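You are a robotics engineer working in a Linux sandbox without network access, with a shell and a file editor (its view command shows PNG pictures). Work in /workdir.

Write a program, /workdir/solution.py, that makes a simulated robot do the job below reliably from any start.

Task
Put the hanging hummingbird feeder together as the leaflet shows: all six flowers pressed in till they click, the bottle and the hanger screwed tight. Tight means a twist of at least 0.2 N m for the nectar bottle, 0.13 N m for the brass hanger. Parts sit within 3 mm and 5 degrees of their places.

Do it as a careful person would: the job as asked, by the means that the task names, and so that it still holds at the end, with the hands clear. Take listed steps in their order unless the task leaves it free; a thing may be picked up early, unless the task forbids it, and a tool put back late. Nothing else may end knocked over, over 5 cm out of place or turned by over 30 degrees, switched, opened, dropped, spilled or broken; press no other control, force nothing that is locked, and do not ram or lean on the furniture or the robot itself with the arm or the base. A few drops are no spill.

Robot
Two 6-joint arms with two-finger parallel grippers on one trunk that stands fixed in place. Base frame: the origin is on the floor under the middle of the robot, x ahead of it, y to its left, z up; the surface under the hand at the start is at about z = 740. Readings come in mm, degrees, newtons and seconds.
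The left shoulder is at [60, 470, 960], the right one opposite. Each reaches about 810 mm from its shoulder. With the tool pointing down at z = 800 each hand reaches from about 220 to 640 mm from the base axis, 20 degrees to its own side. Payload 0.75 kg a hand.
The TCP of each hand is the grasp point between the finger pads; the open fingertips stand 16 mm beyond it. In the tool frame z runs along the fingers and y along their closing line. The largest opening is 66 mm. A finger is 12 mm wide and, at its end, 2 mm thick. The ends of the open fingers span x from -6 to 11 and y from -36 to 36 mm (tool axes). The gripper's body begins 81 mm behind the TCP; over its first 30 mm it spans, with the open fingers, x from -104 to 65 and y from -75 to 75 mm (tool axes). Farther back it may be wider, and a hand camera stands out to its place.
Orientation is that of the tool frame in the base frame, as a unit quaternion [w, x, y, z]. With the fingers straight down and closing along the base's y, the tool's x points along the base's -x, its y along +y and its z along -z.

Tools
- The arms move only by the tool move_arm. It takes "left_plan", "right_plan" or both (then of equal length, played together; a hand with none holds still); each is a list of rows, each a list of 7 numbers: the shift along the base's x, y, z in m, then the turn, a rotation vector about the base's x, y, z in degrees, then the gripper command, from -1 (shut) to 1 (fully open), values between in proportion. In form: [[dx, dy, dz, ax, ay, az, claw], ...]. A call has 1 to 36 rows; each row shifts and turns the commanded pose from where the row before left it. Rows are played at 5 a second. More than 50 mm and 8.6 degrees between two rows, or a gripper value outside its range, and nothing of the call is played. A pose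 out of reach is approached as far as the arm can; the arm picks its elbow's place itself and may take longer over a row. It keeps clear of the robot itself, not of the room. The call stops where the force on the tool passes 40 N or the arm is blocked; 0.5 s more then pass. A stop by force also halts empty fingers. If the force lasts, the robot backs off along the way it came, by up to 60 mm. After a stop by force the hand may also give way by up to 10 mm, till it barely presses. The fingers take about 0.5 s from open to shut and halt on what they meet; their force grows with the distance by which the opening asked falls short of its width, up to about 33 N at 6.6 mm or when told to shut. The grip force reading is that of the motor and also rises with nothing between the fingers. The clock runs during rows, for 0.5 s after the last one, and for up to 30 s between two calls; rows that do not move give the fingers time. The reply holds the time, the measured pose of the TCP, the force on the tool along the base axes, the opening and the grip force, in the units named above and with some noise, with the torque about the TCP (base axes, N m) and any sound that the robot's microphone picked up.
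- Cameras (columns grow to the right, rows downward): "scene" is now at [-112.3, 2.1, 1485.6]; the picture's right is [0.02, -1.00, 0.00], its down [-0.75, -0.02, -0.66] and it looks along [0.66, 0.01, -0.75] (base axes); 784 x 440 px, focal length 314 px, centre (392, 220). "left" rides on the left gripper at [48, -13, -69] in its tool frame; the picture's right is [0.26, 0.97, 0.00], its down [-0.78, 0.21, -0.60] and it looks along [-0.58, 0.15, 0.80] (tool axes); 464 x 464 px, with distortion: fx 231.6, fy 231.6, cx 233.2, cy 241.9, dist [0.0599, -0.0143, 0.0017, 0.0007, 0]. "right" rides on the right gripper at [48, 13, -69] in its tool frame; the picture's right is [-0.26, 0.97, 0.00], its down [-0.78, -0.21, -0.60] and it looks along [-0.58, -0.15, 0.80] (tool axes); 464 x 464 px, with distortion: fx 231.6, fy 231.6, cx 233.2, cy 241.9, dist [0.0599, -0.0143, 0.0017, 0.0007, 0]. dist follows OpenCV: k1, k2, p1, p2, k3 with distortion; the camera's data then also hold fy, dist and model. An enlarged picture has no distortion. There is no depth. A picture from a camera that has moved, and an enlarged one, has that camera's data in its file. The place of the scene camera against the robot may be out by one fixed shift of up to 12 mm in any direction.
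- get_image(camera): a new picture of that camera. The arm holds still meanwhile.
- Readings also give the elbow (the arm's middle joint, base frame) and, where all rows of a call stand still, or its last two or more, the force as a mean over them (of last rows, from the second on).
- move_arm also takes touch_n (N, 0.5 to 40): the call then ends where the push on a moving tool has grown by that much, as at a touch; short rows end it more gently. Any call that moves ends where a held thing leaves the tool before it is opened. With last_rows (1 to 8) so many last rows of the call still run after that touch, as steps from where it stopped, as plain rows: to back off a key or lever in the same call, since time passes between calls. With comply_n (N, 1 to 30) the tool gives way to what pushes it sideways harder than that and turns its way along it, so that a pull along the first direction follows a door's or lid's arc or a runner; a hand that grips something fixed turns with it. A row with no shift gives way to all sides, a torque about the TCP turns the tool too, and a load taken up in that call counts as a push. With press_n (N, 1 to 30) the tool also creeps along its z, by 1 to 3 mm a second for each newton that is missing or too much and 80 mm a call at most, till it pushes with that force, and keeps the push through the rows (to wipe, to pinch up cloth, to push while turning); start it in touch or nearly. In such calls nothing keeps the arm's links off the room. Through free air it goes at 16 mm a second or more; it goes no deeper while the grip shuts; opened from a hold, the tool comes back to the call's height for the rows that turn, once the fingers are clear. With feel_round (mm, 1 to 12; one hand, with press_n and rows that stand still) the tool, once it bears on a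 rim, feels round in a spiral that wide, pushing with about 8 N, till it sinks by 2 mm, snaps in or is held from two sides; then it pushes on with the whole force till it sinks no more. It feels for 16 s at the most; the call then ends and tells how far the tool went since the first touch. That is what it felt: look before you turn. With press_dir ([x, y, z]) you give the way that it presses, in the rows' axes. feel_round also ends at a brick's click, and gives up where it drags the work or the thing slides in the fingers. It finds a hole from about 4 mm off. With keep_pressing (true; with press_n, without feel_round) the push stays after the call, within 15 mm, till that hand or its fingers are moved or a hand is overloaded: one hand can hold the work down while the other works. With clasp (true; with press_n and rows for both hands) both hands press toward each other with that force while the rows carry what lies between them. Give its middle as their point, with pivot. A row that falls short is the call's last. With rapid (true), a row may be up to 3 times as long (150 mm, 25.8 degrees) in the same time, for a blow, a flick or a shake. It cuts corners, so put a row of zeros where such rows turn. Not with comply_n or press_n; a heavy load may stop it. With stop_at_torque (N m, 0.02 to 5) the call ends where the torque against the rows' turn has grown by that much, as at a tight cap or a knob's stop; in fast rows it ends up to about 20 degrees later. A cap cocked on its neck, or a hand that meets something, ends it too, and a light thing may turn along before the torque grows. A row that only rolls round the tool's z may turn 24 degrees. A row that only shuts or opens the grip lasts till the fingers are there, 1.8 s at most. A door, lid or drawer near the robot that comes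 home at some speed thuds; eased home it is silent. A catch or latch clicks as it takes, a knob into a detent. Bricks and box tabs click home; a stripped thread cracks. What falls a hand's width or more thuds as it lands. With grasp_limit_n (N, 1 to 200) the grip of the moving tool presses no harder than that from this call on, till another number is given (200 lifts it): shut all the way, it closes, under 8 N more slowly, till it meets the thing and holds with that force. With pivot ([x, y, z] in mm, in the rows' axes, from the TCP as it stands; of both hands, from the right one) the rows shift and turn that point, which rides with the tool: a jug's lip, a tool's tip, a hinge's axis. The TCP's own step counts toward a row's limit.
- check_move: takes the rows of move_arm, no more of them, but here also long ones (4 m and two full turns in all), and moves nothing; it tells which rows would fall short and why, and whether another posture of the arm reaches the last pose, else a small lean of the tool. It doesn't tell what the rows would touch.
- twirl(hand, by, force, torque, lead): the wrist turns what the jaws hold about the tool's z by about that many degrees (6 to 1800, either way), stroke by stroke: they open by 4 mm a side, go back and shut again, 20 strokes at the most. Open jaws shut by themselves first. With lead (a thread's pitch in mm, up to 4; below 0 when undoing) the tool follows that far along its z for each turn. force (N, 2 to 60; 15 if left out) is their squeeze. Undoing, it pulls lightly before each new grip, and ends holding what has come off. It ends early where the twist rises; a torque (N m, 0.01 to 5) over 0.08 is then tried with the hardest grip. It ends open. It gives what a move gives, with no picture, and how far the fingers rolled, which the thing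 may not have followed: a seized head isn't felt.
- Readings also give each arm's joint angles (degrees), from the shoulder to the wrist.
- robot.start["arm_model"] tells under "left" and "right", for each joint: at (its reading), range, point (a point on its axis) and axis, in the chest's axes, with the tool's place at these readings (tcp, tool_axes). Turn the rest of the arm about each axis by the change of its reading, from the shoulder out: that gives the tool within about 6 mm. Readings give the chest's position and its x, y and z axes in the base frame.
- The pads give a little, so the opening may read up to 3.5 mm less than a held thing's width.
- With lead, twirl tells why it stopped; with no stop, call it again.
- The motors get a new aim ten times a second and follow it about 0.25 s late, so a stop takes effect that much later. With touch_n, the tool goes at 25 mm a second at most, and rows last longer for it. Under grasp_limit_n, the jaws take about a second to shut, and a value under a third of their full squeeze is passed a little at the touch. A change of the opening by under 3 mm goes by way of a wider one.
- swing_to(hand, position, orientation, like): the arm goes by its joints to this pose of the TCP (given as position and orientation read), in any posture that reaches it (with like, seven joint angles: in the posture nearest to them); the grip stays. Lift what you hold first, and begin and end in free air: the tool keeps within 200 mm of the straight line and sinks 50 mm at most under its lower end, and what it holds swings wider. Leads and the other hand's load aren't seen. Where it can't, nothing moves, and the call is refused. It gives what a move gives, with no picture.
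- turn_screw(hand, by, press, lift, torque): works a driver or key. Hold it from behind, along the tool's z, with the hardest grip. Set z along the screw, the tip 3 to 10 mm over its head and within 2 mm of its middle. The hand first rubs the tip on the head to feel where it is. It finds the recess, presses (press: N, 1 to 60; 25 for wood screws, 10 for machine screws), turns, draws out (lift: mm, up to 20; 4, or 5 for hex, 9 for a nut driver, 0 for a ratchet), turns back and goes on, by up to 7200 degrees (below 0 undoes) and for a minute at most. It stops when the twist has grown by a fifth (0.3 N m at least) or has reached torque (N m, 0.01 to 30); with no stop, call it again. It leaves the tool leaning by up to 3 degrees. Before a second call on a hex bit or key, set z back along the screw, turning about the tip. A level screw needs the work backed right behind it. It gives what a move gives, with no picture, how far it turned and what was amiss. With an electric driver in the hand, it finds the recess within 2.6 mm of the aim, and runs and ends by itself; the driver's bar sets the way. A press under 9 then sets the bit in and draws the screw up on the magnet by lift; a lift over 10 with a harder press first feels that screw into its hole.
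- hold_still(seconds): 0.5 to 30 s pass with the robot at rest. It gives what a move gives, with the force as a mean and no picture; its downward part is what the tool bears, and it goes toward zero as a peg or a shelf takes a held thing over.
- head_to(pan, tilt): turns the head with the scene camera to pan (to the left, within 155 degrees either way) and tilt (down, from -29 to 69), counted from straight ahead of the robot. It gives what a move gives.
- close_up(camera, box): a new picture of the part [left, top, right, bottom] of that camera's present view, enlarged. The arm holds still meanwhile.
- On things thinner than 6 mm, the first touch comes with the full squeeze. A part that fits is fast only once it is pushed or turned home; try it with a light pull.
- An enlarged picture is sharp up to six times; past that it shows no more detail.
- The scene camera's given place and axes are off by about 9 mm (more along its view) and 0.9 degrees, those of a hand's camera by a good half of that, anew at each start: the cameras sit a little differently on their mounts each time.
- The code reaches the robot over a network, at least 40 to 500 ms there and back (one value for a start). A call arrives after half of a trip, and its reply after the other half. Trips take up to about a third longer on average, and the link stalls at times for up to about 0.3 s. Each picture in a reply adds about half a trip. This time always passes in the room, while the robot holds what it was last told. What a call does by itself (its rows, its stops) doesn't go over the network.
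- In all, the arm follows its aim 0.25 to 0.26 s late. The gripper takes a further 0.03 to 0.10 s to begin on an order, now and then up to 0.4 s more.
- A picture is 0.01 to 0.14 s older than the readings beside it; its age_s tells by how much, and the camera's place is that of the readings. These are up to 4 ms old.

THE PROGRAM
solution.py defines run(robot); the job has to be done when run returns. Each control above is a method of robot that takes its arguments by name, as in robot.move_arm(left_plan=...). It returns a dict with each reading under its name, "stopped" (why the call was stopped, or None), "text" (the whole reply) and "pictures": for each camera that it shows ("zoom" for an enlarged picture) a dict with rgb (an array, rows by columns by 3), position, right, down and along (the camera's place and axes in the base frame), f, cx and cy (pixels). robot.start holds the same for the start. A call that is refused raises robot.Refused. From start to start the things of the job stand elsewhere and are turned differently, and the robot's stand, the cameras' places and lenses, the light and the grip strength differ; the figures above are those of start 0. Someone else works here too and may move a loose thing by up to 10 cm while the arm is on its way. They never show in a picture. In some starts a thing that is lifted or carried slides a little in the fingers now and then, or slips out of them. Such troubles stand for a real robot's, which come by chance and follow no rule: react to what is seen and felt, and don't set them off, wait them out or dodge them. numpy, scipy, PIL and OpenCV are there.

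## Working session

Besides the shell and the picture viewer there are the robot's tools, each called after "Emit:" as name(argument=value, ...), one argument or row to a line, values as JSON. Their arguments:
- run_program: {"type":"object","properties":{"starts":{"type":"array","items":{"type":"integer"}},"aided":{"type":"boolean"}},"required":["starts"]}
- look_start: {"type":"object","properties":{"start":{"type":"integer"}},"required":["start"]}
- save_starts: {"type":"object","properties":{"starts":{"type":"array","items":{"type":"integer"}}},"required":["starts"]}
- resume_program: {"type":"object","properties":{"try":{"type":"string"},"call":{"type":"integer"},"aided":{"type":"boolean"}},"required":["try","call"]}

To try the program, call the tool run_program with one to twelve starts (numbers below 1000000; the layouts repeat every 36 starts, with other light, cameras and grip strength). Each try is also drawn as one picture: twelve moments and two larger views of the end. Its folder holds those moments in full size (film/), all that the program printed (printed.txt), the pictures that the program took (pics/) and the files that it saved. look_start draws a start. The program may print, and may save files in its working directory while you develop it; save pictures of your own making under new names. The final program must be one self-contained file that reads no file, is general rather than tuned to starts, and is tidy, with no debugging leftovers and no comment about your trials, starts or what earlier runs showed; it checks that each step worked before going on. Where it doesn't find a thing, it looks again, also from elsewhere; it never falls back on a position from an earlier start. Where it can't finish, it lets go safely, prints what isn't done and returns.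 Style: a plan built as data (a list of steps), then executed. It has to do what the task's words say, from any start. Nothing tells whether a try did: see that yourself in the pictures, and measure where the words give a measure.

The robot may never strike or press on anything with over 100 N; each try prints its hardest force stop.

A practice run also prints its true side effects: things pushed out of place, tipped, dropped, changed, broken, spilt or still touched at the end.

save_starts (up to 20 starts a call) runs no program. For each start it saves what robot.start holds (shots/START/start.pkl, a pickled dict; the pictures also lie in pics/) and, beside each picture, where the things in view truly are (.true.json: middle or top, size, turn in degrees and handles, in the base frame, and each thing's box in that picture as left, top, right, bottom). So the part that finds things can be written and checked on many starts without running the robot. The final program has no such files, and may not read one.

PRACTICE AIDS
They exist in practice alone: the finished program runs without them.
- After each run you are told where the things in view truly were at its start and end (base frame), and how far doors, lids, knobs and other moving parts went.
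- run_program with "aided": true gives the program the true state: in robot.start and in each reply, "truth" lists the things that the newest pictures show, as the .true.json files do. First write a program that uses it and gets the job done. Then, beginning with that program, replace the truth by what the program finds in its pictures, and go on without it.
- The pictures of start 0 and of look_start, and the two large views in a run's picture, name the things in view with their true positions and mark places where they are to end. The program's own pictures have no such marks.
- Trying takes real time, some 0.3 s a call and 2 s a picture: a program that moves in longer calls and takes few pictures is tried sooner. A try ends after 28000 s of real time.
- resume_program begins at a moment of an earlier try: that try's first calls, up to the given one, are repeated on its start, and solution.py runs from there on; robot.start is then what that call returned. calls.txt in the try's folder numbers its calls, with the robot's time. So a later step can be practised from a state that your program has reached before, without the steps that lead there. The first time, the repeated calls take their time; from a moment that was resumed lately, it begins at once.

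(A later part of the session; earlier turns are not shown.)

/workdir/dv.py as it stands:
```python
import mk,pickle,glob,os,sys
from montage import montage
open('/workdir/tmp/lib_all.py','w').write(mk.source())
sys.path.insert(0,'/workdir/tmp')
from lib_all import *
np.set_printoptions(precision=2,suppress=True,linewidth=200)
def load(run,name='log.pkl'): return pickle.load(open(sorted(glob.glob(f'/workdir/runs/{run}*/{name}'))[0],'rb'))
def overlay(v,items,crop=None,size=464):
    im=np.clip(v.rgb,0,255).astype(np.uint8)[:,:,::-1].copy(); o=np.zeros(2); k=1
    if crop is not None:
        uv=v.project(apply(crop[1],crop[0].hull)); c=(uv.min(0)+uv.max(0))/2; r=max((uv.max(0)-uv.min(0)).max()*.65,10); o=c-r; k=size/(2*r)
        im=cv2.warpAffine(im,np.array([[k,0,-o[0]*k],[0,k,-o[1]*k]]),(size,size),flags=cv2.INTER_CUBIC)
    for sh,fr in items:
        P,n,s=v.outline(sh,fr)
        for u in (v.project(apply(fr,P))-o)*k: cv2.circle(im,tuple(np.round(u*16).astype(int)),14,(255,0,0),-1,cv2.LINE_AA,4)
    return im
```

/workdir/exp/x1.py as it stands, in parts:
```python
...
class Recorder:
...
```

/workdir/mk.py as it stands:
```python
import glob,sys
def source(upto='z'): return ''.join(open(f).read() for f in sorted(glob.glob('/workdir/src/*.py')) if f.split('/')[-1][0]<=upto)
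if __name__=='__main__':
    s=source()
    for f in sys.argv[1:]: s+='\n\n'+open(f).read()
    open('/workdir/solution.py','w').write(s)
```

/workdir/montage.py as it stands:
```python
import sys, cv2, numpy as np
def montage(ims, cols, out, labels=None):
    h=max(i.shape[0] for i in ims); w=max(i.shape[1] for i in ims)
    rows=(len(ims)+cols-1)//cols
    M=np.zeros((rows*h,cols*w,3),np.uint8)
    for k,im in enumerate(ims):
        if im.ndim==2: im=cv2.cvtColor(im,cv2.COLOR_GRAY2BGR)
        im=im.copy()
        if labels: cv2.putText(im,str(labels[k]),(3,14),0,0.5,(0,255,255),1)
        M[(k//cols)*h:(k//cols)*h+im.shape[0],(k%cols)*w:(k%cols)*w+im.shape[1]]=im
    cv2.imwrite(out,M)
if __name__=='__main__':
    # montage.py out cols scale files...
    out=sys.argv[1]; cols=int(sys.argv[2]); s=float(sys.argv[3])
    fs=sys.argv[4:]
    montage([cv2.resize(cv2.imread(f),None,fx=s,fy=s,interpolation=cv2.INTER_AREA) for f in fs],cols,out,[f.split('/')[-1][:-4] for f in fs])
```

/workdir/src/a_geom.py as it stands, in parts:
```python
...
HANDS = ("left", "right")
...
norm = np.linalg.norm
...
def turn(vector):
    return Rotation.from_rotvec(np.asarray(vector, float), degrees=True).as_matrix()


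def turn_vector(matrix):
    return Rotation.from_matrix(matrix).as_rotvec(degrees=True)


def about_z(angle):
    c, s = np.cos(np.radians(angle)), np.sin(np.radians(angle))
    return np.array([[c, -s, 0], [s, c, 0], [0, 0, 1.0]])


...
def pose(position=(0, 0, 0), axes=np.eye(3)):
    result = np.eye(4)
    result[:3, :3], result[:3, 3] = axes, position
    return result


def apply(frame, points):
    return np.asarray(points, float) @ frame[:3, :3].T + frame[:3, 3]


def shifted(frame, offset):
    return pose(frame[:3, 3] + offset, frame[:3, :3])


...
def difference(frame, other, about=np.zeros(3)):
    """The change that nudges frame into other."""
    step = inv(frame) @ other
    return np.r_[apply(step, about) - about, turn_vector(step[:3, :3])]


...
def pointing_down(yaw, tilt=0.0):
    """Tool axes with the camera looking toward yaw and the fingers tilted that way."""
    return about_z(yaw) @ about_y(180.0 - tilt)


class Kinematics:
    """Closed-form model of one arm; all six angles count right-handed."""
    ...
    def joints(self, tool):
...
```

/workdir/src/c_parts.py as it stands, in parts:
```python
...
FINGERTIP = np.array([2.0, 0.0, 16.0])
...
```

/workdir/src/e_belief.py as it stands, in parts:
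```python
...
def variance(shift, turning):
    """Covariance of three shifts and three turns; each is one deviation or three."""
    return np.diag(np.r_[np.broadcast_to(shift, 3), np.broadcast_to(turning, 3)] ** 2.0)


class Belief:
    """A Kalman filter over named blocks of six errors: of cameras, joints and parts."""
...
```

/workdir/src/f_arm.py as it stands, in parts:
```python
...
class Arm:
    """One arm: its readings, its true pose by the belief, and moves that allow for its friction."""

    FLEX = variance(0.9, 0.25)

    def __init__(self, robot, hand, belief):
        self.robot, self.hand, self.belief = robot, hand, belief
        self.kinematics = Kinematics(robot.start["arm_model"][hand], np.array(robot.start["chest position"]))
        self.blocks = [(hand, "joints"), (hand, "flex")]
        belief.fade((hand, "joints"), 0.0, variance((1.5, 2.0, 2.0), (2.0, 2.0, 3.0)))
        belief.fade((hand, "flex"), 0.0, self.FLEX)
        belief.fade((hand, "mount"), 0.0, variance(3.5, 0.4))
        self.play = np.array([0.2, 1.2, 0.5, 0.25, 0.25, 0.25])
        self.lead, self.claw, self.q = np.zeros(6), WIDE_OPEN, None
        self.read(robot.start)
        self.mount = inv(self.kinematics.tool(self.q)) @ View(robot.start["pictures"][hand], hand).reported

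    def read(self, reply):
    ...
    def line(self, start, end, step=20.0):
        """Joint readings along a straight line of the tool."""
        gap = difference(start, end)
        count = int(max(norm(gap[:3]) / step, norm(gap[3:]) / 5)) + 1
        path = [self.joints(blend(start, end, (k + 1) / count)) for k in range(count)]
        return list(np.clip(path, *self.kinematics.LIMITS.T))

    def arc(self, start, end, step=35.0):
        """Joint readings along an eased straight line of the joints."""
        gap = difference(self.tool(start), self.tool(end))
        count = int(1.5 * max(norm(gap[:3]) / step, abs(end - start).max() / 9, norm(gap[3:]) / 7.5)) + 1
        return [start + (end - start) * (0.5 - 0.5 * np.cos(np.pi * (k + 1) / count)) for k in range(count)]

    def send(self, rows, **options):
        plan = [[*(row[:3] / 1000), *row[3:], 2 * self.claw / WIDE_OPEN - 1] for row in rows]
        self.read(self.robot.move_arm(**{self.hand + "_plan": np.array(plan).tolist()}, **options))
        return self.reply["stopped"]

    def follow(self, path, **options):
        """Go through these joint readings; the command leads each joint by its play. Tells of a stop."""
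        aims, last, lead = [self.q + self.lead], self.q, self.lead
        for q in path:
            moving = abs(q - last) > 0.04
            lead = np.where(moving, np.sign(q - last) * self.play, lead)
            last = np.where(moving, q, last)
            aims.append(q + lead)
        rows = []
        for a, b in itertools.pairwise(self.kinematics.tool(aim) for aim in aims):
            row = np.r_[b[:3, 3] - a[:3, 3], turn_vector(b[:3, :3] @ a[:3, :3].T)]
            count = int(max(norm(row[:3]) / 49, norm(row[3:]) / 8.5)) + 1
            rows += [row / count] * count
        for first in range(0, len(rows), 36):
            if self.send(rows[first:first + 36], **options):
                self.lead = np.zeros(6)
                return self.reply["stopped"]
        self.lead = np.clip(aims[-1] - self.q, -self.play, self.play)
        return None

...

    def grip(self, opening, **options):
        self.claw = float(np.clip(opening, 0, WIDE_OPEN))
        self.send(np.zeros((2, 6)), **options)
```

Emit:
run_program(
  starts=[0,1,3,7,8,11,12,5],
  aided=true,
)

```text
start 0: the program ran to its end; ended at 69 s after 48 calls; force stops 0; side effects: none; picture: runs/009_start0/film.png
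truly, at the start (base frame, mm): feeder basin middle [573.0, 163.0, 764.0], turned 83.0 degrees; perch ring middle [468.0, 419.0, 763.0], turned -66.0 degrees; feeder cover middle [384.0, 26.0, 757.0], turned 88.0 degrees; ant moat middle [673.0, -162.0, 753.0], turned 109.0 degrees; feeder flower middle [368.0, 146.0, 749.0], turned 33.0 degrees; feeder flower middle [331.0, -237.0, 749.0], turned -9.0 degrees; feeder flower middle [427.0, -122.0, 758.0], turned -4.0 degrees; feeder flower middle [288.0, -191.0, 749.0], turned -166.0 degrees; feeder flower middle [427.0, -78.0, 758.0], turned 158.0 degrees; feeder flower middle [453.0, -271.0, 749.0], turned -78.0 degrees; nectar bottle middle [511.0, -120.0, 830.0], turned -3.0 degrees; brass hanger middle [675.0, -80.0, 761.0], turned -23.0 degrees; right feeder parts board middle [460.0, -105.0, 752.0], turned -90.0 degrees
truly, at the end (base frame, mm): feeder basin middle [573.0, 163.0, 764.0], turned 83.0 degrees; perch ring middle [468.0, 419.0, 763.0], turned -66.0 degrees; feeder cover middle [384.0, 26.0, 757.0], turned 88.0 degrees; ant moat middle [673.0, -162.0, 753.0], turned 109.0 degrees; feeder flower middle [368.0, 146.0, 749.0], turned 33.0 degrees; feeder flower middle [331.0, -237.0, 749.0], turned -9.0 degrees; feeder flower middle [427.0, -122.0, 758.0], turned -4.0 degrees; feeder flower middle [288.0, -191.0, 749.0], turned -166.0 degrees; feeder flower middle [427.0, -78.0, 758.0], turned 158.0 degrees; feeder flower middle [453.0, -271.0, 749.0], turned -78.0 degrees; nectar bottle middle [511.0, -120.0, 830.0], turned -3.0 degrees; brass hanger middle [675.0, -80.0, 761.0], turned -23.0 degrees; left feeder parts board middle [468.0, 419.0, 749.0], turned -66.0 degrees
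[150.88397524 112.71932842] [611.89892597 340.675809  ]

start 1: the program ran to its end; ended at 76 s after 48 calls; force stops 0; side effects: none; picture: runs/009_start1/film.png
truly, at the start (base frame, mm): feeder basin middle [554.0, 301.0, 764.0], turned -141.0 degrees; perch ring middle [444.0, 551.0, 763.0], turned -83.0 degrees; feeder cover middle [361.0, 119.0, 758.0], turned -93.0 degrees; ant moat middle [500.0, -118.0, 762.0], turned -173.0 degrees; feeder flower middle [486.0, -44.0, 758.0], turned 8.0 degrees; feeder flower middle [346.0, 19.0, 758.0], turned -171.0 degrees; feeder flower middle [461.0, 130.0, 749.0], turned -48.0 degrees; feeder flower middle [605.0, -85.0, 749.0], turned 6.0 degrees; feeder flower middle [340.0, -138.0, 749.0], turned -88.0 degrees; feeder flower middle [468.0, -194.0, 749.0], turned 68.0 degrees; nectar bottle middle [627.0, 1.0, 821.0], turned -137.0 degrees; brass hanger middle [610.0, 116.0, 761.0], turned 134.0 degrees; right feeder parts board middle [460.0, -5.0, 752.0], turned -90.0 degrees; left feeder parts board middle [444.0, 551.0, 749.0], turned -83.0 degrees
truly, at the end (base frame, mm): feeder basin middle [554.0, 301.0, 764.0], turned -141.0 degrees; perch ring middle [444.0, 551.0, 763.0], turned -83.0 degrees; feeder cover middle [361.0, 119.0, 758.0], turned -93.0 degrees; ant moat middle [500.0, -118.0, 762.0], turned -173.0 degrees; feeder flower middle [486.0, -44.0, 758.0], turned 8.0 degrees; feeder flower middle [346.0, 19.0, 758.0], turned -171.0 degrees; feeder flower middle [461.0, 130.0, 749.0], turned -48.0 degrees; feeder flower middle [340.0, -138.0, 749.0], turned -88.0 degrees; feeder flower middle [468.0, -194.0, 749.0], turned 68.0 degrees; nectar bottle middle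 [627.0, 1.0, 821.0], turned -137.0 degrees; brass hanger middle [610.0, 116.0, 761.0], turned 134.0 degrees; left feeder parts board middle [444.0, 551.0, 749.0], turned -83.0 degrees
[189.28331615 130.22560214] [578.05568454 322.98923043]

start 3: the program crashed; ended at 11 s after 9 calls; force stops 0; side effects: none; picture: runs/009_start3/film.png
truly, at the start (base frame, mm): feeder basin middle [429.0, 295.0, 764.0], turned -100.0 degrees; perch ring middle [349.0, 539.0, 763.0], turned -84.0 degrees; feeder cover middle [290.0, 101.0, 758.0], turned -112.0 degrees; ant moat middle [590.0, 33.0, 753.0], turned -21.0 degrees; feeder flower middle [294.0, -176.0, 749.0], turned -90.0 degrees; feeder flower middle [415.0, 138.0, 749.0], turned 90.0 degrees; feeder flower middle [386.0, -20.0, 758.0], turned -175.0 degrees; feeder flower middle [465.0, 128.0, 749.0], turned -138.0 degrees; feeder flower middle [284.0, 212.0, 749.0], turned -159.0 degrees; feeder flower middle [321.0, -14.0, 758.0], turned -159.0 degrees; nectar bottle middle [407.0, -85.0, 830.0], turned -49.0 degrees; brass hanger middle [532.0, -104.0, 750.0], turned -84.0 degrees; right feeder parts board middle [360.0, -5.0, 752.0], turned -90.0 degrees; left feeder parts board middle [349.0, 539.0, 749.0], turned -84.0 degrees; feeder leaflet middle [763.0, 209.0, 873.0], turned -85.0 degrees
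truly, at the end (base frame, mm): feeder basin middle [429.0, 295.0, 764.0], turned -100.0 degrees; perch ring middle [349.0, 539.0, 763.0], turned -84.0 degrees; feeder cover middle [290.0, 101.0, 758.0], turned -112.0 degrees; ant moat middle [590.0, 33.0, 753.0], turned -21.0 degrees; feeder flower middle [294.0, -176.0, 749.0], turned -90.0 degrees; feeder flower middle [415.0, 138.0, 749.0], turned 90.0 degrees; feeder flower middle [386.0, -20.0, 758.0], turned -175.0 degrees; feeder flower middle [465.0, 128.0, 749.0], turned -138.0 degrees; feeder flower middle [284.0, 212.0, 749.0], turned -159.0 degrees; feeder flower middle [321.0, -14.0, 758.0], turned -159.0 degrees; nectar bottle middle [407.0, -85.0, 830.0], turned -49.0 degrees; brass hanger middle [532.0, -104.0, 750.0], turned -84.0 degrees; left feeder parts board middle [349.0, 539.0, 749.0], turned -84.0 degrees
[117.14219942  97.86652901] [643.06879798 357.96544462]
Traceback (most recent call last):
  File "solution.py", line 725, in run
    for j in range(2): robot.close_up(camera='scene',box=[float(x) for x in (lo[0]+i*w,lo[1]+j*h,lo[0]+(i+1)*w,lo[1]+(j+1)*h)])
                       ~~~~~~~~~~~~~~^^^^^^^^^^^^^^^^^^^^^^^^^^^^^^^^^^^^^^^^^^^^^^^^^^^^^^^^^^^^^^^^^^^^^^^^^^^^^^^^^^^^^^^^^^
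  File "solution.py", line 711, in f
    r=getattr(s.robot,n)(**k); s.log.append((n,k,dict(r))); return r
Refused: 812.315664775358 is not a number from 0 to 784

start 7: the program ran to its end; ended at 62 s after 48 calls; force stops 0; side effects: none; picture: runs/009_start7/film.png
truly, at the start (base frame, mm): feeder basin middle [403.0, 221.0, 764.0], turned 178.0 degrees; perch ring middle [387.0, 484.0, 763.0], turned -80.0 degrees; feeder cover middle [354.0, -5.0, 758.0], turned -90.0 degrees; ant moat middle [624.0, 193.0, 753.0], turned 47.0 degrees; feeder flower middle [472.0, -108.0, 758.0], turned -14.0 degrees; feeder flower middle [261.0, -39.0, 749.0], turned -97.0 degrees; feeder flower middle [287.0, 184.0, 749.0], turned 45.0 degrees; feeder flower middle [426.0, -192.0, 749.0], turned 51.0 degrees; feeder flower middle [358.0, -183.0, 748.0], turned 23.0 degrees; feeder flower middle [253.0, 40.0, 749.0], turned -7.0 degrees; nectar bottle middle [575.0, 31.0, 821.0], turned -7.0 degrees; brass hanger middle [608.0, -41.0, 761.0], turned 67.0 degrees; right feeder parts board middle [410.0, -55.0, 752.0], turned -90.0 degrees; left feeder parts board middle [387.0, 484.0, 749.0], turned -80.0 degrees
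truly, at the end (base frame, mm): feeder basin middle [403.0, 221.0, 764.0], turned 178.0 degrees; perch ring middle [387.0, 484.0, 763.0], turned -80.0 degrees; feeder cover middle [354.0, -5.0, 758.0], turned -90.0 degrees; ant moat middle [624.0, 193.0, 753.0], turned 47.0 degrees; feeder flower middle [472.0, -108.0, 758.0], turned -14.0 degrees; feeder flower middle [261.0, -39.0, 749.0], turned -97.0 degrees; feeder flower middle [287.0, 184.0, 749.0], turned 45.0 degrees; feeder flower middle [426.0, -192.0, 749.0], turned 51.0 degrees; feeder flower middle [358.0, -183.0, 748.0], turned 23.0 degrees; feeder flower middle [253.0, 40.0, 749.0], turned -7.0 degrees; nectar bottle middle [575.0, 31.0, 821.0], turned -7.0 degrees; brass hanger middle [608.0, -41.0, 761.0], turned 67.0 degrees; left feeder parts board middle [387.0, 484.0, 749.0], turned -80.0 degrees
[168.27212606 120.50866429] [597.38489459 333.35152992]

start 8: the program ran to its end; ended at 84 s after 48 calls; force stops 0; side effects: none; picture: runs/009_start8/film.png
truly, at the start (base frame, mm): feeder basin middle [432.0, 111.0, 764.0], turned 170.0 degrees; perch ring middle [517.0, 333.0, 763.0], turned -91.0 degrees; feeder cover middle [404.0, -155.0, 758.0], turned -90.0 degrees; ant moat middle [518.0, -246.0, 762.0], turned -169.0 degrees; feeder flower middle [618.0, -248.0, 749.0], turned -131.0 degrees; feeder flower middle [326.0, -346.0, 749.0], turned 94.0 degrees; feeder flower middle [297.0, 33.0, 749.0], turned 148.0 degrees; feeder flower middle [393.0, -351.0, 749.0], turned 82.0 degrees; feeder flower middle [467.0, -340.0, 749.0], turned 41.0 degrees; feeder flower middle [302.0, -240.0, 749.0], turned 121.0 degrees; nectar bottle middle [628.0, -137.0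, 821.0], turned -45.0 degrees; brass hanger middle [416.0, -25.0, 761.0], turned 163.0 degrees; right feeder parts board middle [460.0, -205.0, 752.0], turned -90.0 degrees; left feeder parts board middle [517.0, 333.0, 749.0], turned -91.0 degrees
truly, at the end (base frame, mm): feeder basin middle [432.0, 111.0, 764.0], turned 170.0 degrees; perch ring middle [517.0, 333.0, 763.0], turned -91.0 degrees; feeder cover middle [404.0, -155.0, 758.0], turned -90.0 degrees; ant moat middle [518.0, -246.0, 762.0], turned -169.0 degrees; feeder flower middle [618.0, -248.0, 749.0], turned -131.0 degrees; feeder flower middle [326.0, -346.0, 749.0], turned 94.0 degrees; feeder flower middle [297.0, 33.0, 749.0], turned 148.0 degrees; feeder flower middle [393.0, -351.0, 749.0], turned 82.0 degrees; feeder flower middle [467.0, -340.0, 749.0], turned 41.0 degrees; feeder flower middle [302.0, -240.0, 749.0], turned 121.0 degrees; nectar bottle middle [628.0, -137.0, 821.0], turned -45.0 degrees; brass hanger middle [416.0, -25.0, 761.0], turned 163.0 degrees
[149.7328913  112.61324343] [614.01140973 342.61141003]

start 11: the program ran to its end; ended at 63 s after 48 calls; force stops 0; side effects: none; picture: runs/009_start11/film.png
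truly, at the start (base frame, mm): feeder basin middle [321.0, 236.0, 764.0], turned -154.0 degrees; perch ring middle [475.0, 488.0, 763.0], turned -92.0 degrees; feeder cover middle [322.0, 24.0, 758.0], turned -19.0 degrees; ant moat middle [537.0, 156.0, 753.0], turned 51.0 degrees; feeder flower middle [438.0, -123.0, 758.0], turned 130.0 degrees; feeder flower middle [308.0, -151.0, 760.0], turned -90.0 degrees; feeder flower middle [435.0, -67.0, 758.0], turned -71.0 degrees; feeder flower middle [432.0, 28.0, 758.0], turned 45.0 degrees; feeder flower middle [254.0, -103.0, 749.0], turned 126.0 degrees; feeder flower middle [355.0, -237.0, 749.0], turned -140.0 degrees; nectar bottle middle [587.0, -61.0, 821.0], turned -31.0 degrees; brass hanger middle [477.0, 105.0, 750.0], turned -174.0 degrees; right feeder parts board middle [410.0, -55.0, 752.0], turned -90.0 degrees; left feeder parts board middle [475.0, 488.0, 749.0], turned -92.0 degrees
truly, at the end (base frame, mm): feeder basin middle [321.0, 236.0, 764.0], turned -154.0 degrees; perch ring middle [475.0, 488.0, 763.0], turned -92.0 degrees; feeder cover middle [322.0, 24.0, 758.0], turned -19.0 degrees; ant moat middle [537.0, 156.0, 753.0], turned 51.0 degrees; feeder flower middle [438.0, -123.0, 758.0], turned 130.0 degrees; feeder flower middle [308.0, -151.0, 760.0], turned -90.0 degrees; feeder flower middle [435.0, -67.0, 758.0], turned -71.0 degrees; feeder flower middle [432.0, 28.0, 758.0], turned 45.0 degrees; feeder flower middle [254.0, -103.0, 749.0], turned 126.0 degrees; feeder flower middle [355.0, -237.0, 749.0], turned -140.0 degrees; nectar bottle middle [587.0, -61.0, 821.0], turned -31.0 degrees; brass hanger middle [477.0, 105.0, 750.0], turned -174.0 degrees; left feeder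 parts board middle [475.0, 488.0, 749.0], turned -92.0 degrees
[178.12945914 124.51767391] [587.98347768 327.67879733]

start 12: the program ran to its end; ended at 64 s after 48 calls; force stops 0; side effects: none; picture: runs/009_start12/film.png
truly, at the start (base frame, mm): feeder basin middle [397.0, 337.0, 764.0], turned 88.0 degrees; perch ring middle [453.0, 581.0, 763.0], turned -96.0 degrees; feeder cover middle [353.0, 127.0, 758.0], turned -180.0 degrees; ant moat middle [487.0, 13.0, 762.0], turned 109.0 degrees; feeder flower middle [395.0, -95.0, 749.0], turned -139.0 degrees; feeder flower middle [582.0, 67.0, 749.0], turned -122.0 degrees; feeder flower middle [355.0, 33.0, 757.0], turned 22.0 degrees; feeder flower middle [264.0, -137.0, 749.0], turned 107.0 degrees; feeder flower middle [491.0, -56.0, 758.0], turned -38.0 degrees; feeder flower middle [385.0, 222.0, 749.0], turned 117.0 degrees; nectar bottle middle [501.0, 264.0, 769.0], turned 173.0 degrees; brass hanger middle [335.0, -111.0, 761.0], turned 56.0 degrees; right feeder parts board middle [394.0, 56.0, 752.0], turned -94.0 degrees; left feeder parts board middle [453.0, 581.0, 749.0], turned -96.0 degrees
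truly, at the end (base frame, mm): feeder basin middle [397.0, 337.0, 764.0], turned 88.0 degrees; perch ring middle [453.0, 581.0, 763.0], turned -96.0 degrees; feeder cover middle [353.0, 127.0, 758.0], turned -180.0 degrees; ant moat middle [487.0, 13.0, 762.0], turned 109.0 degrees; feeder flower middle [395.0, -95.0, 749.0], turned -139.0 degrees; feeder flower middle [582.0, 67.0, 749.0], turned -122.0 degrees; feeder flower middle [355.0, 33.0, 757.0], turned 22.0 degrees; feeder flower middle [264.0, -137.0, 749.0], turned 107.0 degrees; feeder flower middle [491.0, -56.0, 758.0], turned -38.0 degrees; feeder flower middle [385.0, 222.0, 749.0], turned 117.0 degrees; nectar bottle middle [501.0, 264.0, 769.0], turned 173.0 degrees; brass hanger middle [335.0, -111.0, 761.0], turned 56.0 degrees; left feeder parts board middle [453.0, 581.0, 749.0], turned -96.0 degrees
[183.98768154 127.90480758] [582.33678131 325.13961027]

start 5: the program ran to its end; ended at 65 s after 48 calls; force stops 0; side effects: none; picture: runs/009_start5/film.png
truly, at the start (base frame, mm): feeder basin middle [418.0, 384.0, 764.0], turned 7.0 degrees; perch ring middle [402.0, 635.0, 763.0], turned -89.0 degrees; feeder cover middle [362.0, 96.0, 758.0], turned -90.0 degrees; ant moat middle [353.0, 219.0, 753.0], turned 162.0 degrees; feeder flower middle [460.0, -114.0, 749.0], turned -167.0 degrees; feeder flower middle [455.0, 125.0, 758.0], turned 41.0 degrees; feeder flower middle [418.0, -98.0, 749.0], turned 130.0 degrees; feeder flower middle [482.0, 218.0, 749.0], turned 176.0 degrees; feeder flower middle [540.0, 215.0, 749.0], turned 145.0 degrees; feeder flower middle [245.0, -56.0, 749.0], turned -101.0 degrees; nectar bottle middle [268.0, 360.0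, 821.0], turned -165.0 degrees; brass hanger middle [546.0, 10.0, 770.0], turned -118.0 degrees; right feeder parts board middle [418.0, 46.0, 752.0], turned -90.0 degrees; left feeder parts board middle [402.0, 635.0, 749.0], turned -89.0 degrees
truly, at the end (base frame, mm): feeder basin middle [418.0, 384.0, 764.0], turned 7.0 degrees; perch ring middle [402.0, 635.0, 763.0], turned -89.0 degrees; feeder cover middle [362.0, 96.0, 758.0], turned -90.0 degrees; ant moat middle [353.0, 219.0, 753.0], turned 162.0 degrees; feeder flower middle [460.0, -114.0, 749.0], turned -167.0 degrees; feeder flower middle [455.0, 125.0, 758.0], turned 41.0 degrees; feeder flower middle [418.0, -98.0, 749.0], turned 130.0 degrees; feeder flower middle [482.0, 218.0, 749.0], turned 176.0 degrees; feeder flower middle [540.0, 215.0, 749.0], turned 145.0 degrees; feeder flower middle [245.0, -56.0, 749.0], turned -101.0 degrees; nectar bottle middle [268.0, 360.0, 821.0], turned -165.0 degrees; brass hanger middle [546.0, 10.0, 770.0], turned -118.0 degrees; left feeder parts board middle [402.0, 635.0, 749.0], turned -89.0 degrees
[179.4027298  125.38798286] [585.88567865 326.41007137]
```

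```bash
cd /workdir && python3 - <<'E'
from dv import *
E=[]
for s in (0,1,7,8,11,12,5):
    D=load(f'009_start{s}'+'/../009_start%d'%s) if 0 else pickle.load(open(f'runs/009_start{s}/log.pkl','rb'))
    e=np.array([norm(c[5]) for c in D['ctl']]).reshape(8,3); print(s,'median',np.median(e,0),'max',e.max(0))
    if s==1:
        for c in D['ctl'][:15]: print(c[0],c[1],'dq',c[2],'err',c[3],'lead',c[4],c[5])
D=pickle.load(open('runs/009_start7/log.pkl','rb'))
Z=[r['pictures']['zoom'] for n,k,r in D['log'] if n=='close_up']; print([(z['f'],z['cx'],z['cy']) for z in Z],[k for n,k,r in D['log'] if n=='close_up'][:2])
im=np.hstack([np.vstack([Z[2*i]['rgb'],Z[2*i+1]['rgb']]) for i in range(3)]); cv2.imwrite('tmp/m.png',cv2.resize(im[:,:,::-1],None,fx=.7,fy=.7,interpolation=cv2.INTER_AREA))
print(D['log'][2][2]['text'])
E
```

```text
0 median [1.46 1.36 0.73] max [ 8.96 12.03  1.61]
1 median [1.81 1.39 1.19] max [ 9.51 11.23  1.82]
0 0 dq [ 0.11  0.21  1.19  0.   -1.41  0.1 ] err [ 0.06  1.41 -0.47  0.    0.15 -0.06] lead [ 0.2  -0.15 -0.43 -0.04  0.25 -0.25] [ 1.45 -0.12 -9.4 ]
0 1 dq [-0.06 -1.41  0.47 -0.   -0.15  0.06] err [-0.18  1.62 -0.49 -0.    0.32  0.06] lead [ 0.14 -0.21  0.5  -0.04 -0.25  0.25] [  0.15  -1.72 -11.1 ]
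0 2 dq [ 0.18 -1.62  0.49  0.   -0.32 -0.06] err [-0.19 -0.05  0.24  0.07 -0.04 -0.2 ] lead [-0.02 -1.2   0.5  -0.04 -0.25  0.19] [-1.35 -0.92 -0.8 ]
1 0 dq [-0.18  0.59 -1.11 -0.08  0.38 -0.17] err [-0.   -0.22  0.56  0.07 -0.19 -0.35] lead [ 0.2  -1.15  0.26 -0.11 -0.21 -0.05] [-1.44  0.89 -1.  ]
1 1 dq [ 0.    0.22 -0.56 -0.07  0.19  0.35] err [-0.   -0.08  0.15 -0.26 -0.04  0.03] lead [-0.2   1.2  -0.5  -0.25  0.25  0.1 ] [-0.84 -0.61 -0.1 ]
1 2 dq [ 0.    0.08 -0.15  0.26  0.04 -0.03] err [-0.04  0.02  0.01  0.11  0.01  0.3 ] lead [-0.2   1.2  -0.5   0.01  0.25  0.22] [-0.04  0.09 -0.2 ]
2 0 dq [ 0.13  0.12 -0.24 -0.11  0.08 -0.21] err [ 0.11  0.11 -0.22 -0.04  0.22 -0.23] lead [-0.16  1.18 -0.5   0.14  0.24 -0.08] [0.46 0.64 0.2 ]
2 1 dq [-0.11 -0.11  0.22  0.04 -0.22  0.23] err [ 0.12  0.12 -0.28 -0.14  0.23  0.14] lead [ 0.09  1.09 -0.28 -0.21  0.03 -0.02] [0.56 0.34 0.4 ]
2 2 dq [-0.12 -0.12  0.28  0.14 -0.23 -0.14] err [ 0.14  0.02  0.14  0.04 -0.27  0.13] lead [-0.2  -1.2   0.5  -0.07 -0.25  0.11] [ 0.86  1.04 -0.9 ]
3 0 dq [-0.03 -0.71 -0.56 -0.04  1.37 -0.02] err [-0.13  0.06  0.11  0.22 -0.1  -0.04] lead [-0.2  -1.2   0.36  0.21  0.02 -0.25] [-0.23 -0.3  -1.1 ]
3 1 dq [ 0.13 -0.06 -0.11 -0.22  0.1   0.04] err [ 0.06 -0.14 -0.06 -0.18  0.02  0.07] lead [-0.07 -1.2  -0.5  -0.01  0.25 -0.21] [ 0.07 -0.2   1.5 ]
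3 2 dq [-0.06  0.14  0.06  0.18 -0.02 -0.07] err [-0.01 -0.24  0.33  0.26 -0.13  0.19] lead [ 0.14 -1.06 -0.44 -0.07  0.23  0.18] [-0.53  1.1   0.3 ]
4 0 dq [ 0.06  0.5   0.79 -0.25 -1.25 -0.15] err [ 0.06  0.05  0.17  0.03  0.04 -0.4 ] lead [-0.19  1.2   0.17 -0.01  0.25 -0.25] [-0.5  0.9 -1.3]
4 1 dq [-0.06 -0.05 -0.17 -0.03 -0.04  0.4 ] err [-0.04  0.21 -0.32 -0.11  0.08 -0.25] lead [ 0.14  1.15  0.33 -0.25 -0.25  0.15] [ 0.7 -1.1 -0.1]
4 2 dq [ 0.04 -0.21  0.32  0.11 -0.08  0.25] err [-0.1  -0.34  0.24  0.15 -0.33 -0.12] lead [-0.16 -1.2  -0.18 -0.14 -0.25  0.25] [ 0.  -0.4  1.6]
7 median [2.17 2.16 1.74] max [ 8.63 14.01  3.2 ]
8 median [1.6  2.28 1.47] max [10.03  9.42  2.76]
11 median [2.81 2.39 3.25] max [ 9.21 13.11  5.65]
12 median [1.22 2.14 1.73] max [8.21 9.44 3.95]
5 median [1.43 1.57 0.88] max [6.39 7.89 4.79]
[(1210.3, 925.0, 411.5), (1209.2, 924.5, -28.5), (1210.3, 141.0, 411.5), (1209.2, 141.2, -28.5), (1210.3, -643.0, 411.5), (1209.2, -642.1, -28.5)] [{'camera': 'scene', 'box': [168.27212606210168, 120.5086642872321, 357.89576998817216, 226.9300971028839]}, {'camera': 'scene', 'box': [168.27212606210168, 226.9300971028839, 357.89576998817216, 333.3515299185357]}]
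time: 8.0
left_position: [268.1, 539.6, 1092.3]
left_orientation: [0.002, 0.001, 1.0, -0.006]
left_force: [2.6, 0.7, 2.3]
left_ft_torque: [-0.02, 0.12, 0.01]
left_opening: 66.0
left_grasp_force: 0.1
left_joint angles: [-19.1, -26.0, 0.0, 109.1, 0.7, 97.0, -19.2]
left_elbow: [-13.7, 443.9, 1256.0]
right_position: [269.2, -540.5, 1101.6]
right_orientation: [0.002, -0.002, 1.0, 0.013]
right_force: [1.6, -0.5, 1.7]
right_ft_torque: [0.08, 0.11, -0.04]
right_opening: 66.0
right_grasp_force: 0.0
right_joint angles: [-20.0, -25.3, 0.0, 106.8, 1.5, 98.9, -20.0]
right_elbow: [-10.1, -444.9, 1257.0]
right joints allow a turn about the tool's z of: [190.0, -150.0]
chest position: [-0.1, 0.1, 960.2]
chest axes: [[1.0, 0.0, 0.0], [0.0, 1.0, 0.0], [0.0, 0.0, 1.0]]
head pan, tilt: [10.8, 59.0]
```

View /workdir/tmp/m.png

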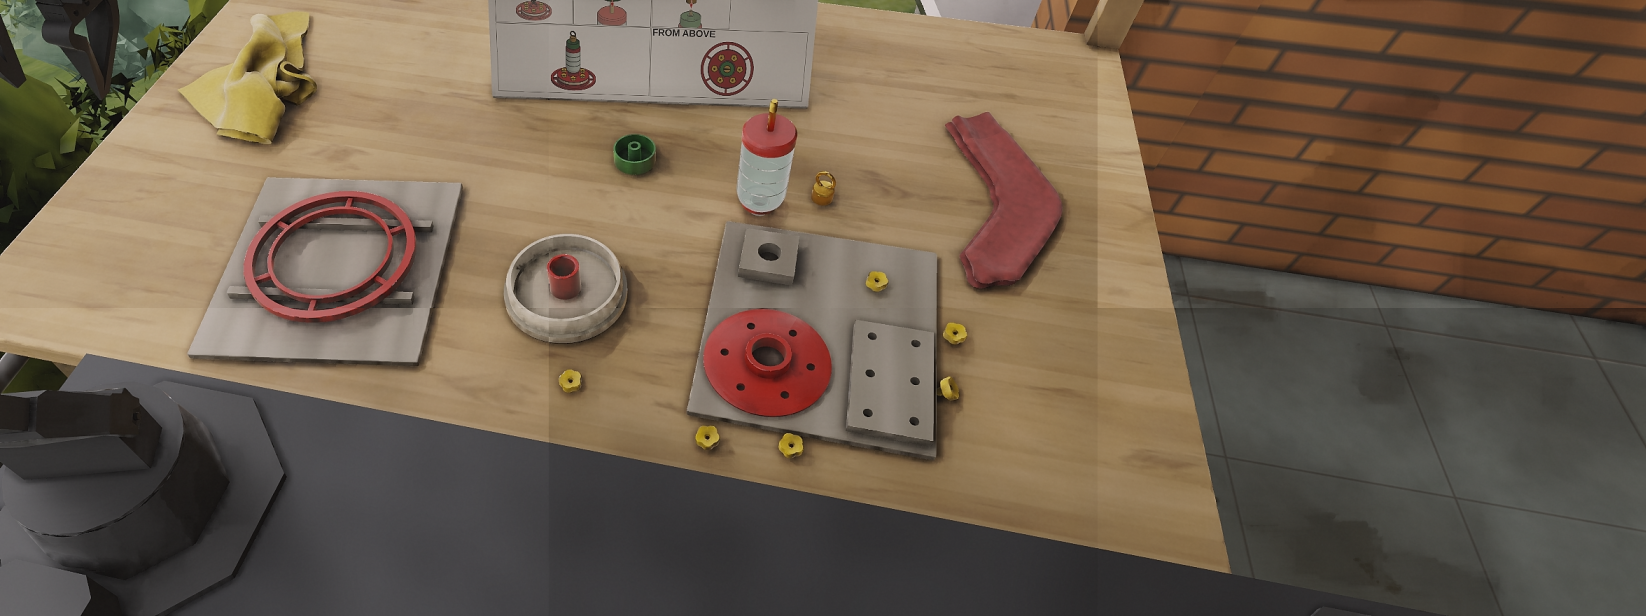

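```bash
cd /workdir && cat exp/e3.py | head -40; python3 - <<'E'
from dv import *
D=pickle.load(open('runs/009_start11/log.pkl','rb'))
st=D['log'][0][2]; K=Kinematics(st['arm_model']['left'],np.array(st['chest position']))
def tool(r,h='left'):
    w,x,y,z=r[h+'_orientation']; return pose(r[h+'_position'],Rotation.from_quat([x,y,z,w]).as_matrix())
c=tool(st); last=K.joints(c); lc=last
for n,k,r in D['log']:
    if n=='move_arm' and 'left_plan' in k:
        for row in k['left_plan']: c=pose(c[:3,3]+1000*np.array(row[:3]),turn(row[3:6])@c[:3,:3])
        q=K.joints(tool(r)); qc=K.joints(c); print(len(k['left_plan']),'dc',qc-lc,'dq',q-last,'lead',qc-q,np.array(r['left_joint angles'])[[0,1,3,4,5,6]]*[-1,1,1,-1,1,-1]-q,r['time']); last=q; lc=qc
E
```

```text
def run(robot):
    x=X(robot); h='right'
    try:
        x.go('left',[250,560,1080],toolR(0))
        x.go(h,[400,-200,1000],toolR(20))
        q=IK(h,*x.cmd[h])
        amp=np.array([1.5,2.5,2.5,3,3,3])
        for k in list(range(1,11))+list(range(9,-11,-1))+list(range(-9,11)):
            jgo(x,h,[q+amp*k/10],'ramp')
        rng=np.random.default_rng(0)
        for i in range(3): jgo(x,h,[q+amp],'rest')
        for i in range(12):
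            q0=IK(h,*x.cmd[h]); q1=q+rng.uniform(-4,4,6)
            jgo(x,h,[q0+(q1-q0)*k/4 for k in range(1,5)],'step')
            jgo(x,h,[q1]*3,'wait')
            if i%2: jgo(x,h,[q1+np.array([1,1.8,-1.6,2,2,2])*a for a in(1,1,-.8,-.8,.6,.6,-.45,-.45,.3,.3,-.15,-.15,0)],'dither')
    finally: x.save()
15 dc [ 53.24 -37.52  26.8   -0.02   9.7   53.06] dq [ 54.   -36.23  25.27  -1.04  10.61  53.64] lead [-0.77 -1.3   1.53  1.02 -0.91 -0.58] [-0.02 -0.06  0.07  0.02 -0.05  0.01] 3.6
13 dc [-24.96  32.98  -9.84   0.18 -21.44 -74.91] dq [-25.8   30.37  -7.39   1.62 -22.18 -75.72] lead [ 0.08  1.32 -0.92 -0.42 -0.17  0.23] [-0.03  0.08 -0.04 -0.1   0.03  0.13] 13.6
24 dc [-40.62  12.32 -17.83  -0.31   5.39  79.81] dq [-39.92  13.22 -18.48  -1.92   5.5   80.41] lead [-0.63  0.43 -0.27  1.19 -0.28 -0.36] [-0.1  -0.04  0.04  0.02  0.04  0.03] 19.1
13 dc [ 23.37   8.73 -13.58   1.09   5.26 -37.21] dq [ 22.97   8.51 -13.32   1.62   4.85 -37.  ] lead [-0.23  0.66 -0.54  0.67  0.13 -0.57] [ 0.02 -0.04  0.06  0.   -0.02  0.02] 22.4
1 dc [ 0.13  1.71  1.2  -0.   -1.4   0.58] dq [ 0.02  1.82  0.27  0.26 -1.04 -0.02] lead [-0.12  0.55  0.4   0.4  -0.23  0.03] [ 0.01  0.03 -0.11 -0.06  0.12  0.04] 23.3
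1 dc [ 0.08 -2.45  1.06 -0.25 -0.43  0.11] dq [ 0.13  0.1   0.65 -0.21 -0.46  0.15] lead [-0.17 -2.01  0.81  0.37 -0.2  -0.01] [-0.03  0.03  0.04 -0.05 -0.02 -0.01] 24.1
1 dc [-0.41 -1.7   0.25 -0.04  0.53 -0.04] dq [-0.2  -1.68  0.59 -0.08  0.23  0.16] lead [-0.38 -2.03  0.47  0.41  0.1  -0.21] [-0.03  0.02 -0.05  0.03  0.16  0.03] 24.9
1 dc [-0.37  2.86 -1.8   0.02  0.31 -0.83] dq [-0.23  0.07 -0.52 -0.09  0.31 -0.68] lead [-0.52  0.76 -0.81  0.52  0.1  -0.36] [ 0.   -0.05  0.08 -0.08 -0.05  0.11] 25.7
1 dc [ 0.01  0.41 -0.61  0.46 -0.52  0.5 ] dq [-0.13  0.58 -0.84  0.36 -0.1  -0.05] lead [-0.38  0.59 -0.58  0.62 -0.31  0.2 ] [ 0.03 -0.04  0.02 -0.04 -0.05  0.06] 26.4
1 dc [ 0.39 -2.37  0.95 -0.49  0.    0.15] dq [ 0.17 -0.16  0.83 -0.32 -0.79  0.43] lead [-0.17 -1.62 -0.46  0.45  0.48 -0.08] [-0.04  0.02 -0.12 -0.02  0.13  0.03] 27.2
1 dc [ 0.1   2.5  -1.18  0.49  0.85 -0.39] dq [ 0.05 -0.08 -0.2   0.54  0.46 -0.35] lead [-0.12  0.96 -1.45  0.4   0.87 -0.12] [ 0.01 -0.    0.08 -0.07 -0.02  0.08] 28.2
1 dc [ 0.01  0.22 -0.67 -0.5   0.41  0.5 ] dq [ 0.12  0.08 -0.67 -0.43  0.44  0.51] lead [-0.23  1.09 -1.44  0.32  0.83 -0.13] [-0.01  0.02  0.05 -0.03  0.03 -0.03] 29.0
1 dc [-0.4   0.13  0.01 -0.04 -0.03 -0.5 ] dq [-0.34  0.29 -0.36 -0.08  0.29 -0.33] lead [-0.29  0.94 -1.07  0.36  0.51 -0.3 ] [-0.07  0.03 -0.09  0.05  0.05 -0.1 ] 29.8
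1 dc [ 0.51 -2.99 -0.58  0.51  1.18  0.63] dq [ 0.24  0.01 -0.93  0.3   1.14  0.11] lead [-0.02 -2.06 -0.72  0.58  0.55  0.22] [-0.01  0.02 -0.06 -0.05  0.11  0.1 ] 30.6
1 dc [ 0.1  -0.83  0.99 -0.5  -0.49 -0.02] dq [ 0.15 -1.13  0.39 -0.15 -0.27  0.16] lead [-0.07 -1.76 -0.11  0.23  0.34  0.04] [ 0.05  0.05  0.05 -0.1  -0.02  0.04] 31.4
1 dc [-0.4   2.29  0.63 -0.11 -0.13 -0.5 ] dq [-0.14 -0.01  0.4  -0.26  0.01 -0.24] lead [-0.32  0.54  0.12  0.37  0.2  -0.22] [-0.01 -0.05  0.06  0.05 -0.03  0.08] 32.1
1 dc [ 0.45  0.49  1.29  0.5  -1.5   0.54] dq [ 0.36  0.01  1.89  0.01 -1.9   0.36] lead [-0.23  1.03 -0.47  0.86  0.59 -0.04] [ 0.03  0.05 -0.03  0.05  0.07  0.02] 32.9
1 dc [-0.4   0.54 -1.01  0.14  0.51 -0.49] dq [-0.13  1.1  -1.01  0.33  1.1  -0.16] lead [-0.5   0.46 -0.48  0.67  0.   -0.37] [-0.04  0.04 -0.02  0.01 -0.03 -0.02] 33.8
1 dc [-0.09 -2.38  0.97 -0.49 -0.66 -0.08] dq [-0.42 -0.31  0.83 -0.16 -0.8  -0.52] lead [-0.17 -1.61 -0.33  0.35  0.14  0.07] [-0.02  0.05 -0.05 -0.02  0.08  0.1 ] 34.7
1 dc [ 0.58 -0.37 -0.82 -0.02  0.42  0.69] dq [ 0.46 -0.12 -0.47 -0.13  0.29  0.93] lead [-0.05 -1.86 -0.68  0.45  0.27 -0.18] [-0.08 -0.03  0.02  0.1  -0.02 -0.03] 35.5
1 dc [ 0.05 -0.28  1.01  0.51 -0.5  -0.5 ] dq [ 0.15 -0.12  0.03  0.15  0.02  0.02] lead [-0.15 -2.02  0.3   0.81 -0.25 -0.7 ] [-0.03  0.1  -0.11  0.06  0.06 -0.05] 36.3
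1 dc [-0.4  -0.14  0.14 -0.49 -0.26 -0.33] dq [-0.21 -0.4   0.49  0.13 -0.52 -0.45] lead [-0.34 -1.76 -0.04  0.18  0.02 -0.58] [-0.02 -0.01  0.1   0.02 -0.11  0.  ] 37.0
1 dc [ 0.36  2.21 -0.69 -0.2   0.38  0.46] dq [ 0.05 -0.09  0.25 -0.44 -0.31 -0.01] lead [-0.04  0.54 -0.99  0.42  0.71 -0.11] [ 0.03  0.08 -0.05 -0.04 -0.01  0.12] 37.8
1 dc [ 0.01  0.21 -0.37  0.5   0.49  0.11] dq [ 0.06  0.02 -0.43  0.22  0.84  0.03] lead [-0.08  0.73 -0.93  0.7   0.35 -0.03] [-0.03  0.06 -0.02 -0.06  0.05  0.08] 38.6
1 dc [-0.4   0.16  1.03  0.03 -0.51  0.06] dq [-0.32  0.05  0.79  0.18 -0.66  0.11] lead [-0.16  0.84 -0.69  0.55  0.5  -0.08] [-0.01  0.01 -0.02  0.06  0.01 -0.03] 39.4
1 dc [ 0.52 -2.81 -1.63 -0.49  1.68  0.13] dq [ 0.16 -0.33 -1.19 -0.4   1.63 -0.02] lead [ 0.2  -1.64 -1.13  0.46  0.55  0.08] [-0.07 -0.05  0.17 -0.05 -0.12 -0.01] 40.2
1 dc [ 0.24 -0.16 -0.05  0.5  -0.5   0.11] dq [ 0.36 -0.38 -0.15  0.18 -0.38  0.23] lead [ 0.09 -1.42 -1.03  0.78  0.43 -0.04] [-0.03  0.02  0.02  0.07  0.06 -0.03] 41.0
1 dc [-0.4   2.31  1.12  0.08  0.47 -0.5 ] dq [ 0.    0.02  0.55  0.27  0.48 -0.02] lead [-0.32  0.88 -0.46  0.59  0.41 -0.52] [-0.03  0.01  0.07  0.01 -0.02 -0.01] 41.8
16 dc [ 41.79 -53.7   39.03  -1.07  10.94  31.66] dq [ 42.41 -51.88  36.84  -1.42  12.66  31.87] lead [-0.94 -0.94  1.72  0.94 -1.31 -0.73] [-0.04 -0.01  0.03  0.02  0.01  0.02] 45.5
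```

```bash
cd /workdir && python3 - <<'E'
s=open('src/f_arm.py').read()
a=s.index("        for first in range(0, len(rows), 36):"); b=s.index("    def grip(self")
s=s[:a]+'''        rows += [np.zeros(6)] * settle
        for first in range(0, len(rows), 36):
            if self.send(rows[first:first + 36], **options):
                self.lead = np.zeros(6)
                return self.reply["stopped"]
        self.lead = lead
        return None

    def step_to(self, goal, point):
        """Readings that bring a point of the tool to its goal without tiny moves of joints that stick."""
        def miss(q):
            tool = self.tool(q)
            return np.r_[(apply(tool, point) - apply(goal, point)) * (1, 1, 0.5),
                         0.2 * turn_vector(tool[:3, :3] @ goal[:3, :3].T)]

        q, free = np.clip(self.joints(goal), *self.kinematics.LIMITS.T), np.ones(6, bool)
        slopes = np.stack([miss(q + 0.01 * e) - miss(q) for e in np.eye(6)], 1) / 0.01
        for joint in (5, 3, 2, 1):
            if abs(q - self.q)[joint] < self.LEAST_MOVE[joint]:
                q[joint], free[joint] = self.q[joint], False
                q[free] -= np.linalg.lstsq(slopes[:, free], miss(q), rcond=None)[0]
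        return q

    def reach(self, goal, point=FINGERTIP, tolerance=0.5, step=15.0, tries=4):
        """Go straight to a true pose and correct what the readings show to be missing."""
        for _ in range(tries):
            q = self.step_to(goal, point)
            if self.follow(self.line(self.tool(), self.tool(q), step), settle=2):
                break
            miss = apply(goal, point) - apply(self.tool(), point)
            if norm(miss[:2]) < tolerance and abs(miss[2]) < 4.5:
                break
        return self.reply["stopped"]

'''+s[b:]
s=s.replace("def follow(self, path, **options):","def follow(self, path, settle=0, **options):")
s=s.replace("    FLEX = variance(0.9, 0.25)\n","    FLEX = variance(0.9, 0.25)\n    PLAY = np.array([0.13, 1.15, 0.45, 0.2, 0.22, 0.2])\n    LEAST_MOVE = np.array([0.0, 0.5, 0.9, 0.7, 0.0, 0.7])\n")
s=s.replace("        self.play = np.array([0.2, 1.2, 0.5, 0.25, 0.25, 0.25])\n","").replace("self.play","self.PLAY").replace("> 0.04","> 0.02")
open('src/f_arm.py','w').write(s)
E
sed -n '1,7p' exp/x1.py > exp/rec.py
cat > exp/x2.py <<'E'
def run(robot):
    robot=Recorder(robot); B=Belief(); A={h:Arm(robot,h,B) for h in HANDS}; ctl=[]
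    def park(a):
        s=1 if a.hand=='left' else -1
        a.follow(a.arc(a.q,a.joints(pose((270,s*540,1090),pointing_down(0)))))
    for a in A.values(): park(a)
    a=A['left']; rng=np.random.default_rng(1)
    for k in range(12):
        r=rng.uniform(300,540); az=rng.uniform(-35,10); z=[830,935][k%2]
        g=pose(np.array([60,470,z])+about_z(az)[:,0]*r,pointing_down(az+rng.uniform(-60,60)))
        a.follow(a.arc(a.q,a.joints(shifted(g,(0,0,70)))))
        for j,(dz,n) in enumerate(((22,2),(10,2),(0,3))):
            if j==1: g=shifted(g,np.r_[rng.normal(0,1.5,2),0])
            G=shifted(g,(0,0,dz))
            for t in range(n):
                q=a.step_to(G,FINGERTIP); q0=a.q; l0=a.lead; a.reach(G,tries=1); ctl.append((k,j,t,q-q0,a.q-q,l0,apply(a.tool(),FINGERTIP)-apply(G,FINGERTIP),norm(difference(G,a.tool())[3:])))
    pickle.dump(dict(log=robot.log,ctl=ctl),open('log.pkl','wb'))
E
python3 mk.py exp/rec.py exp/x2.py && python3 -c "import solution"
```

```text
(no output)
```

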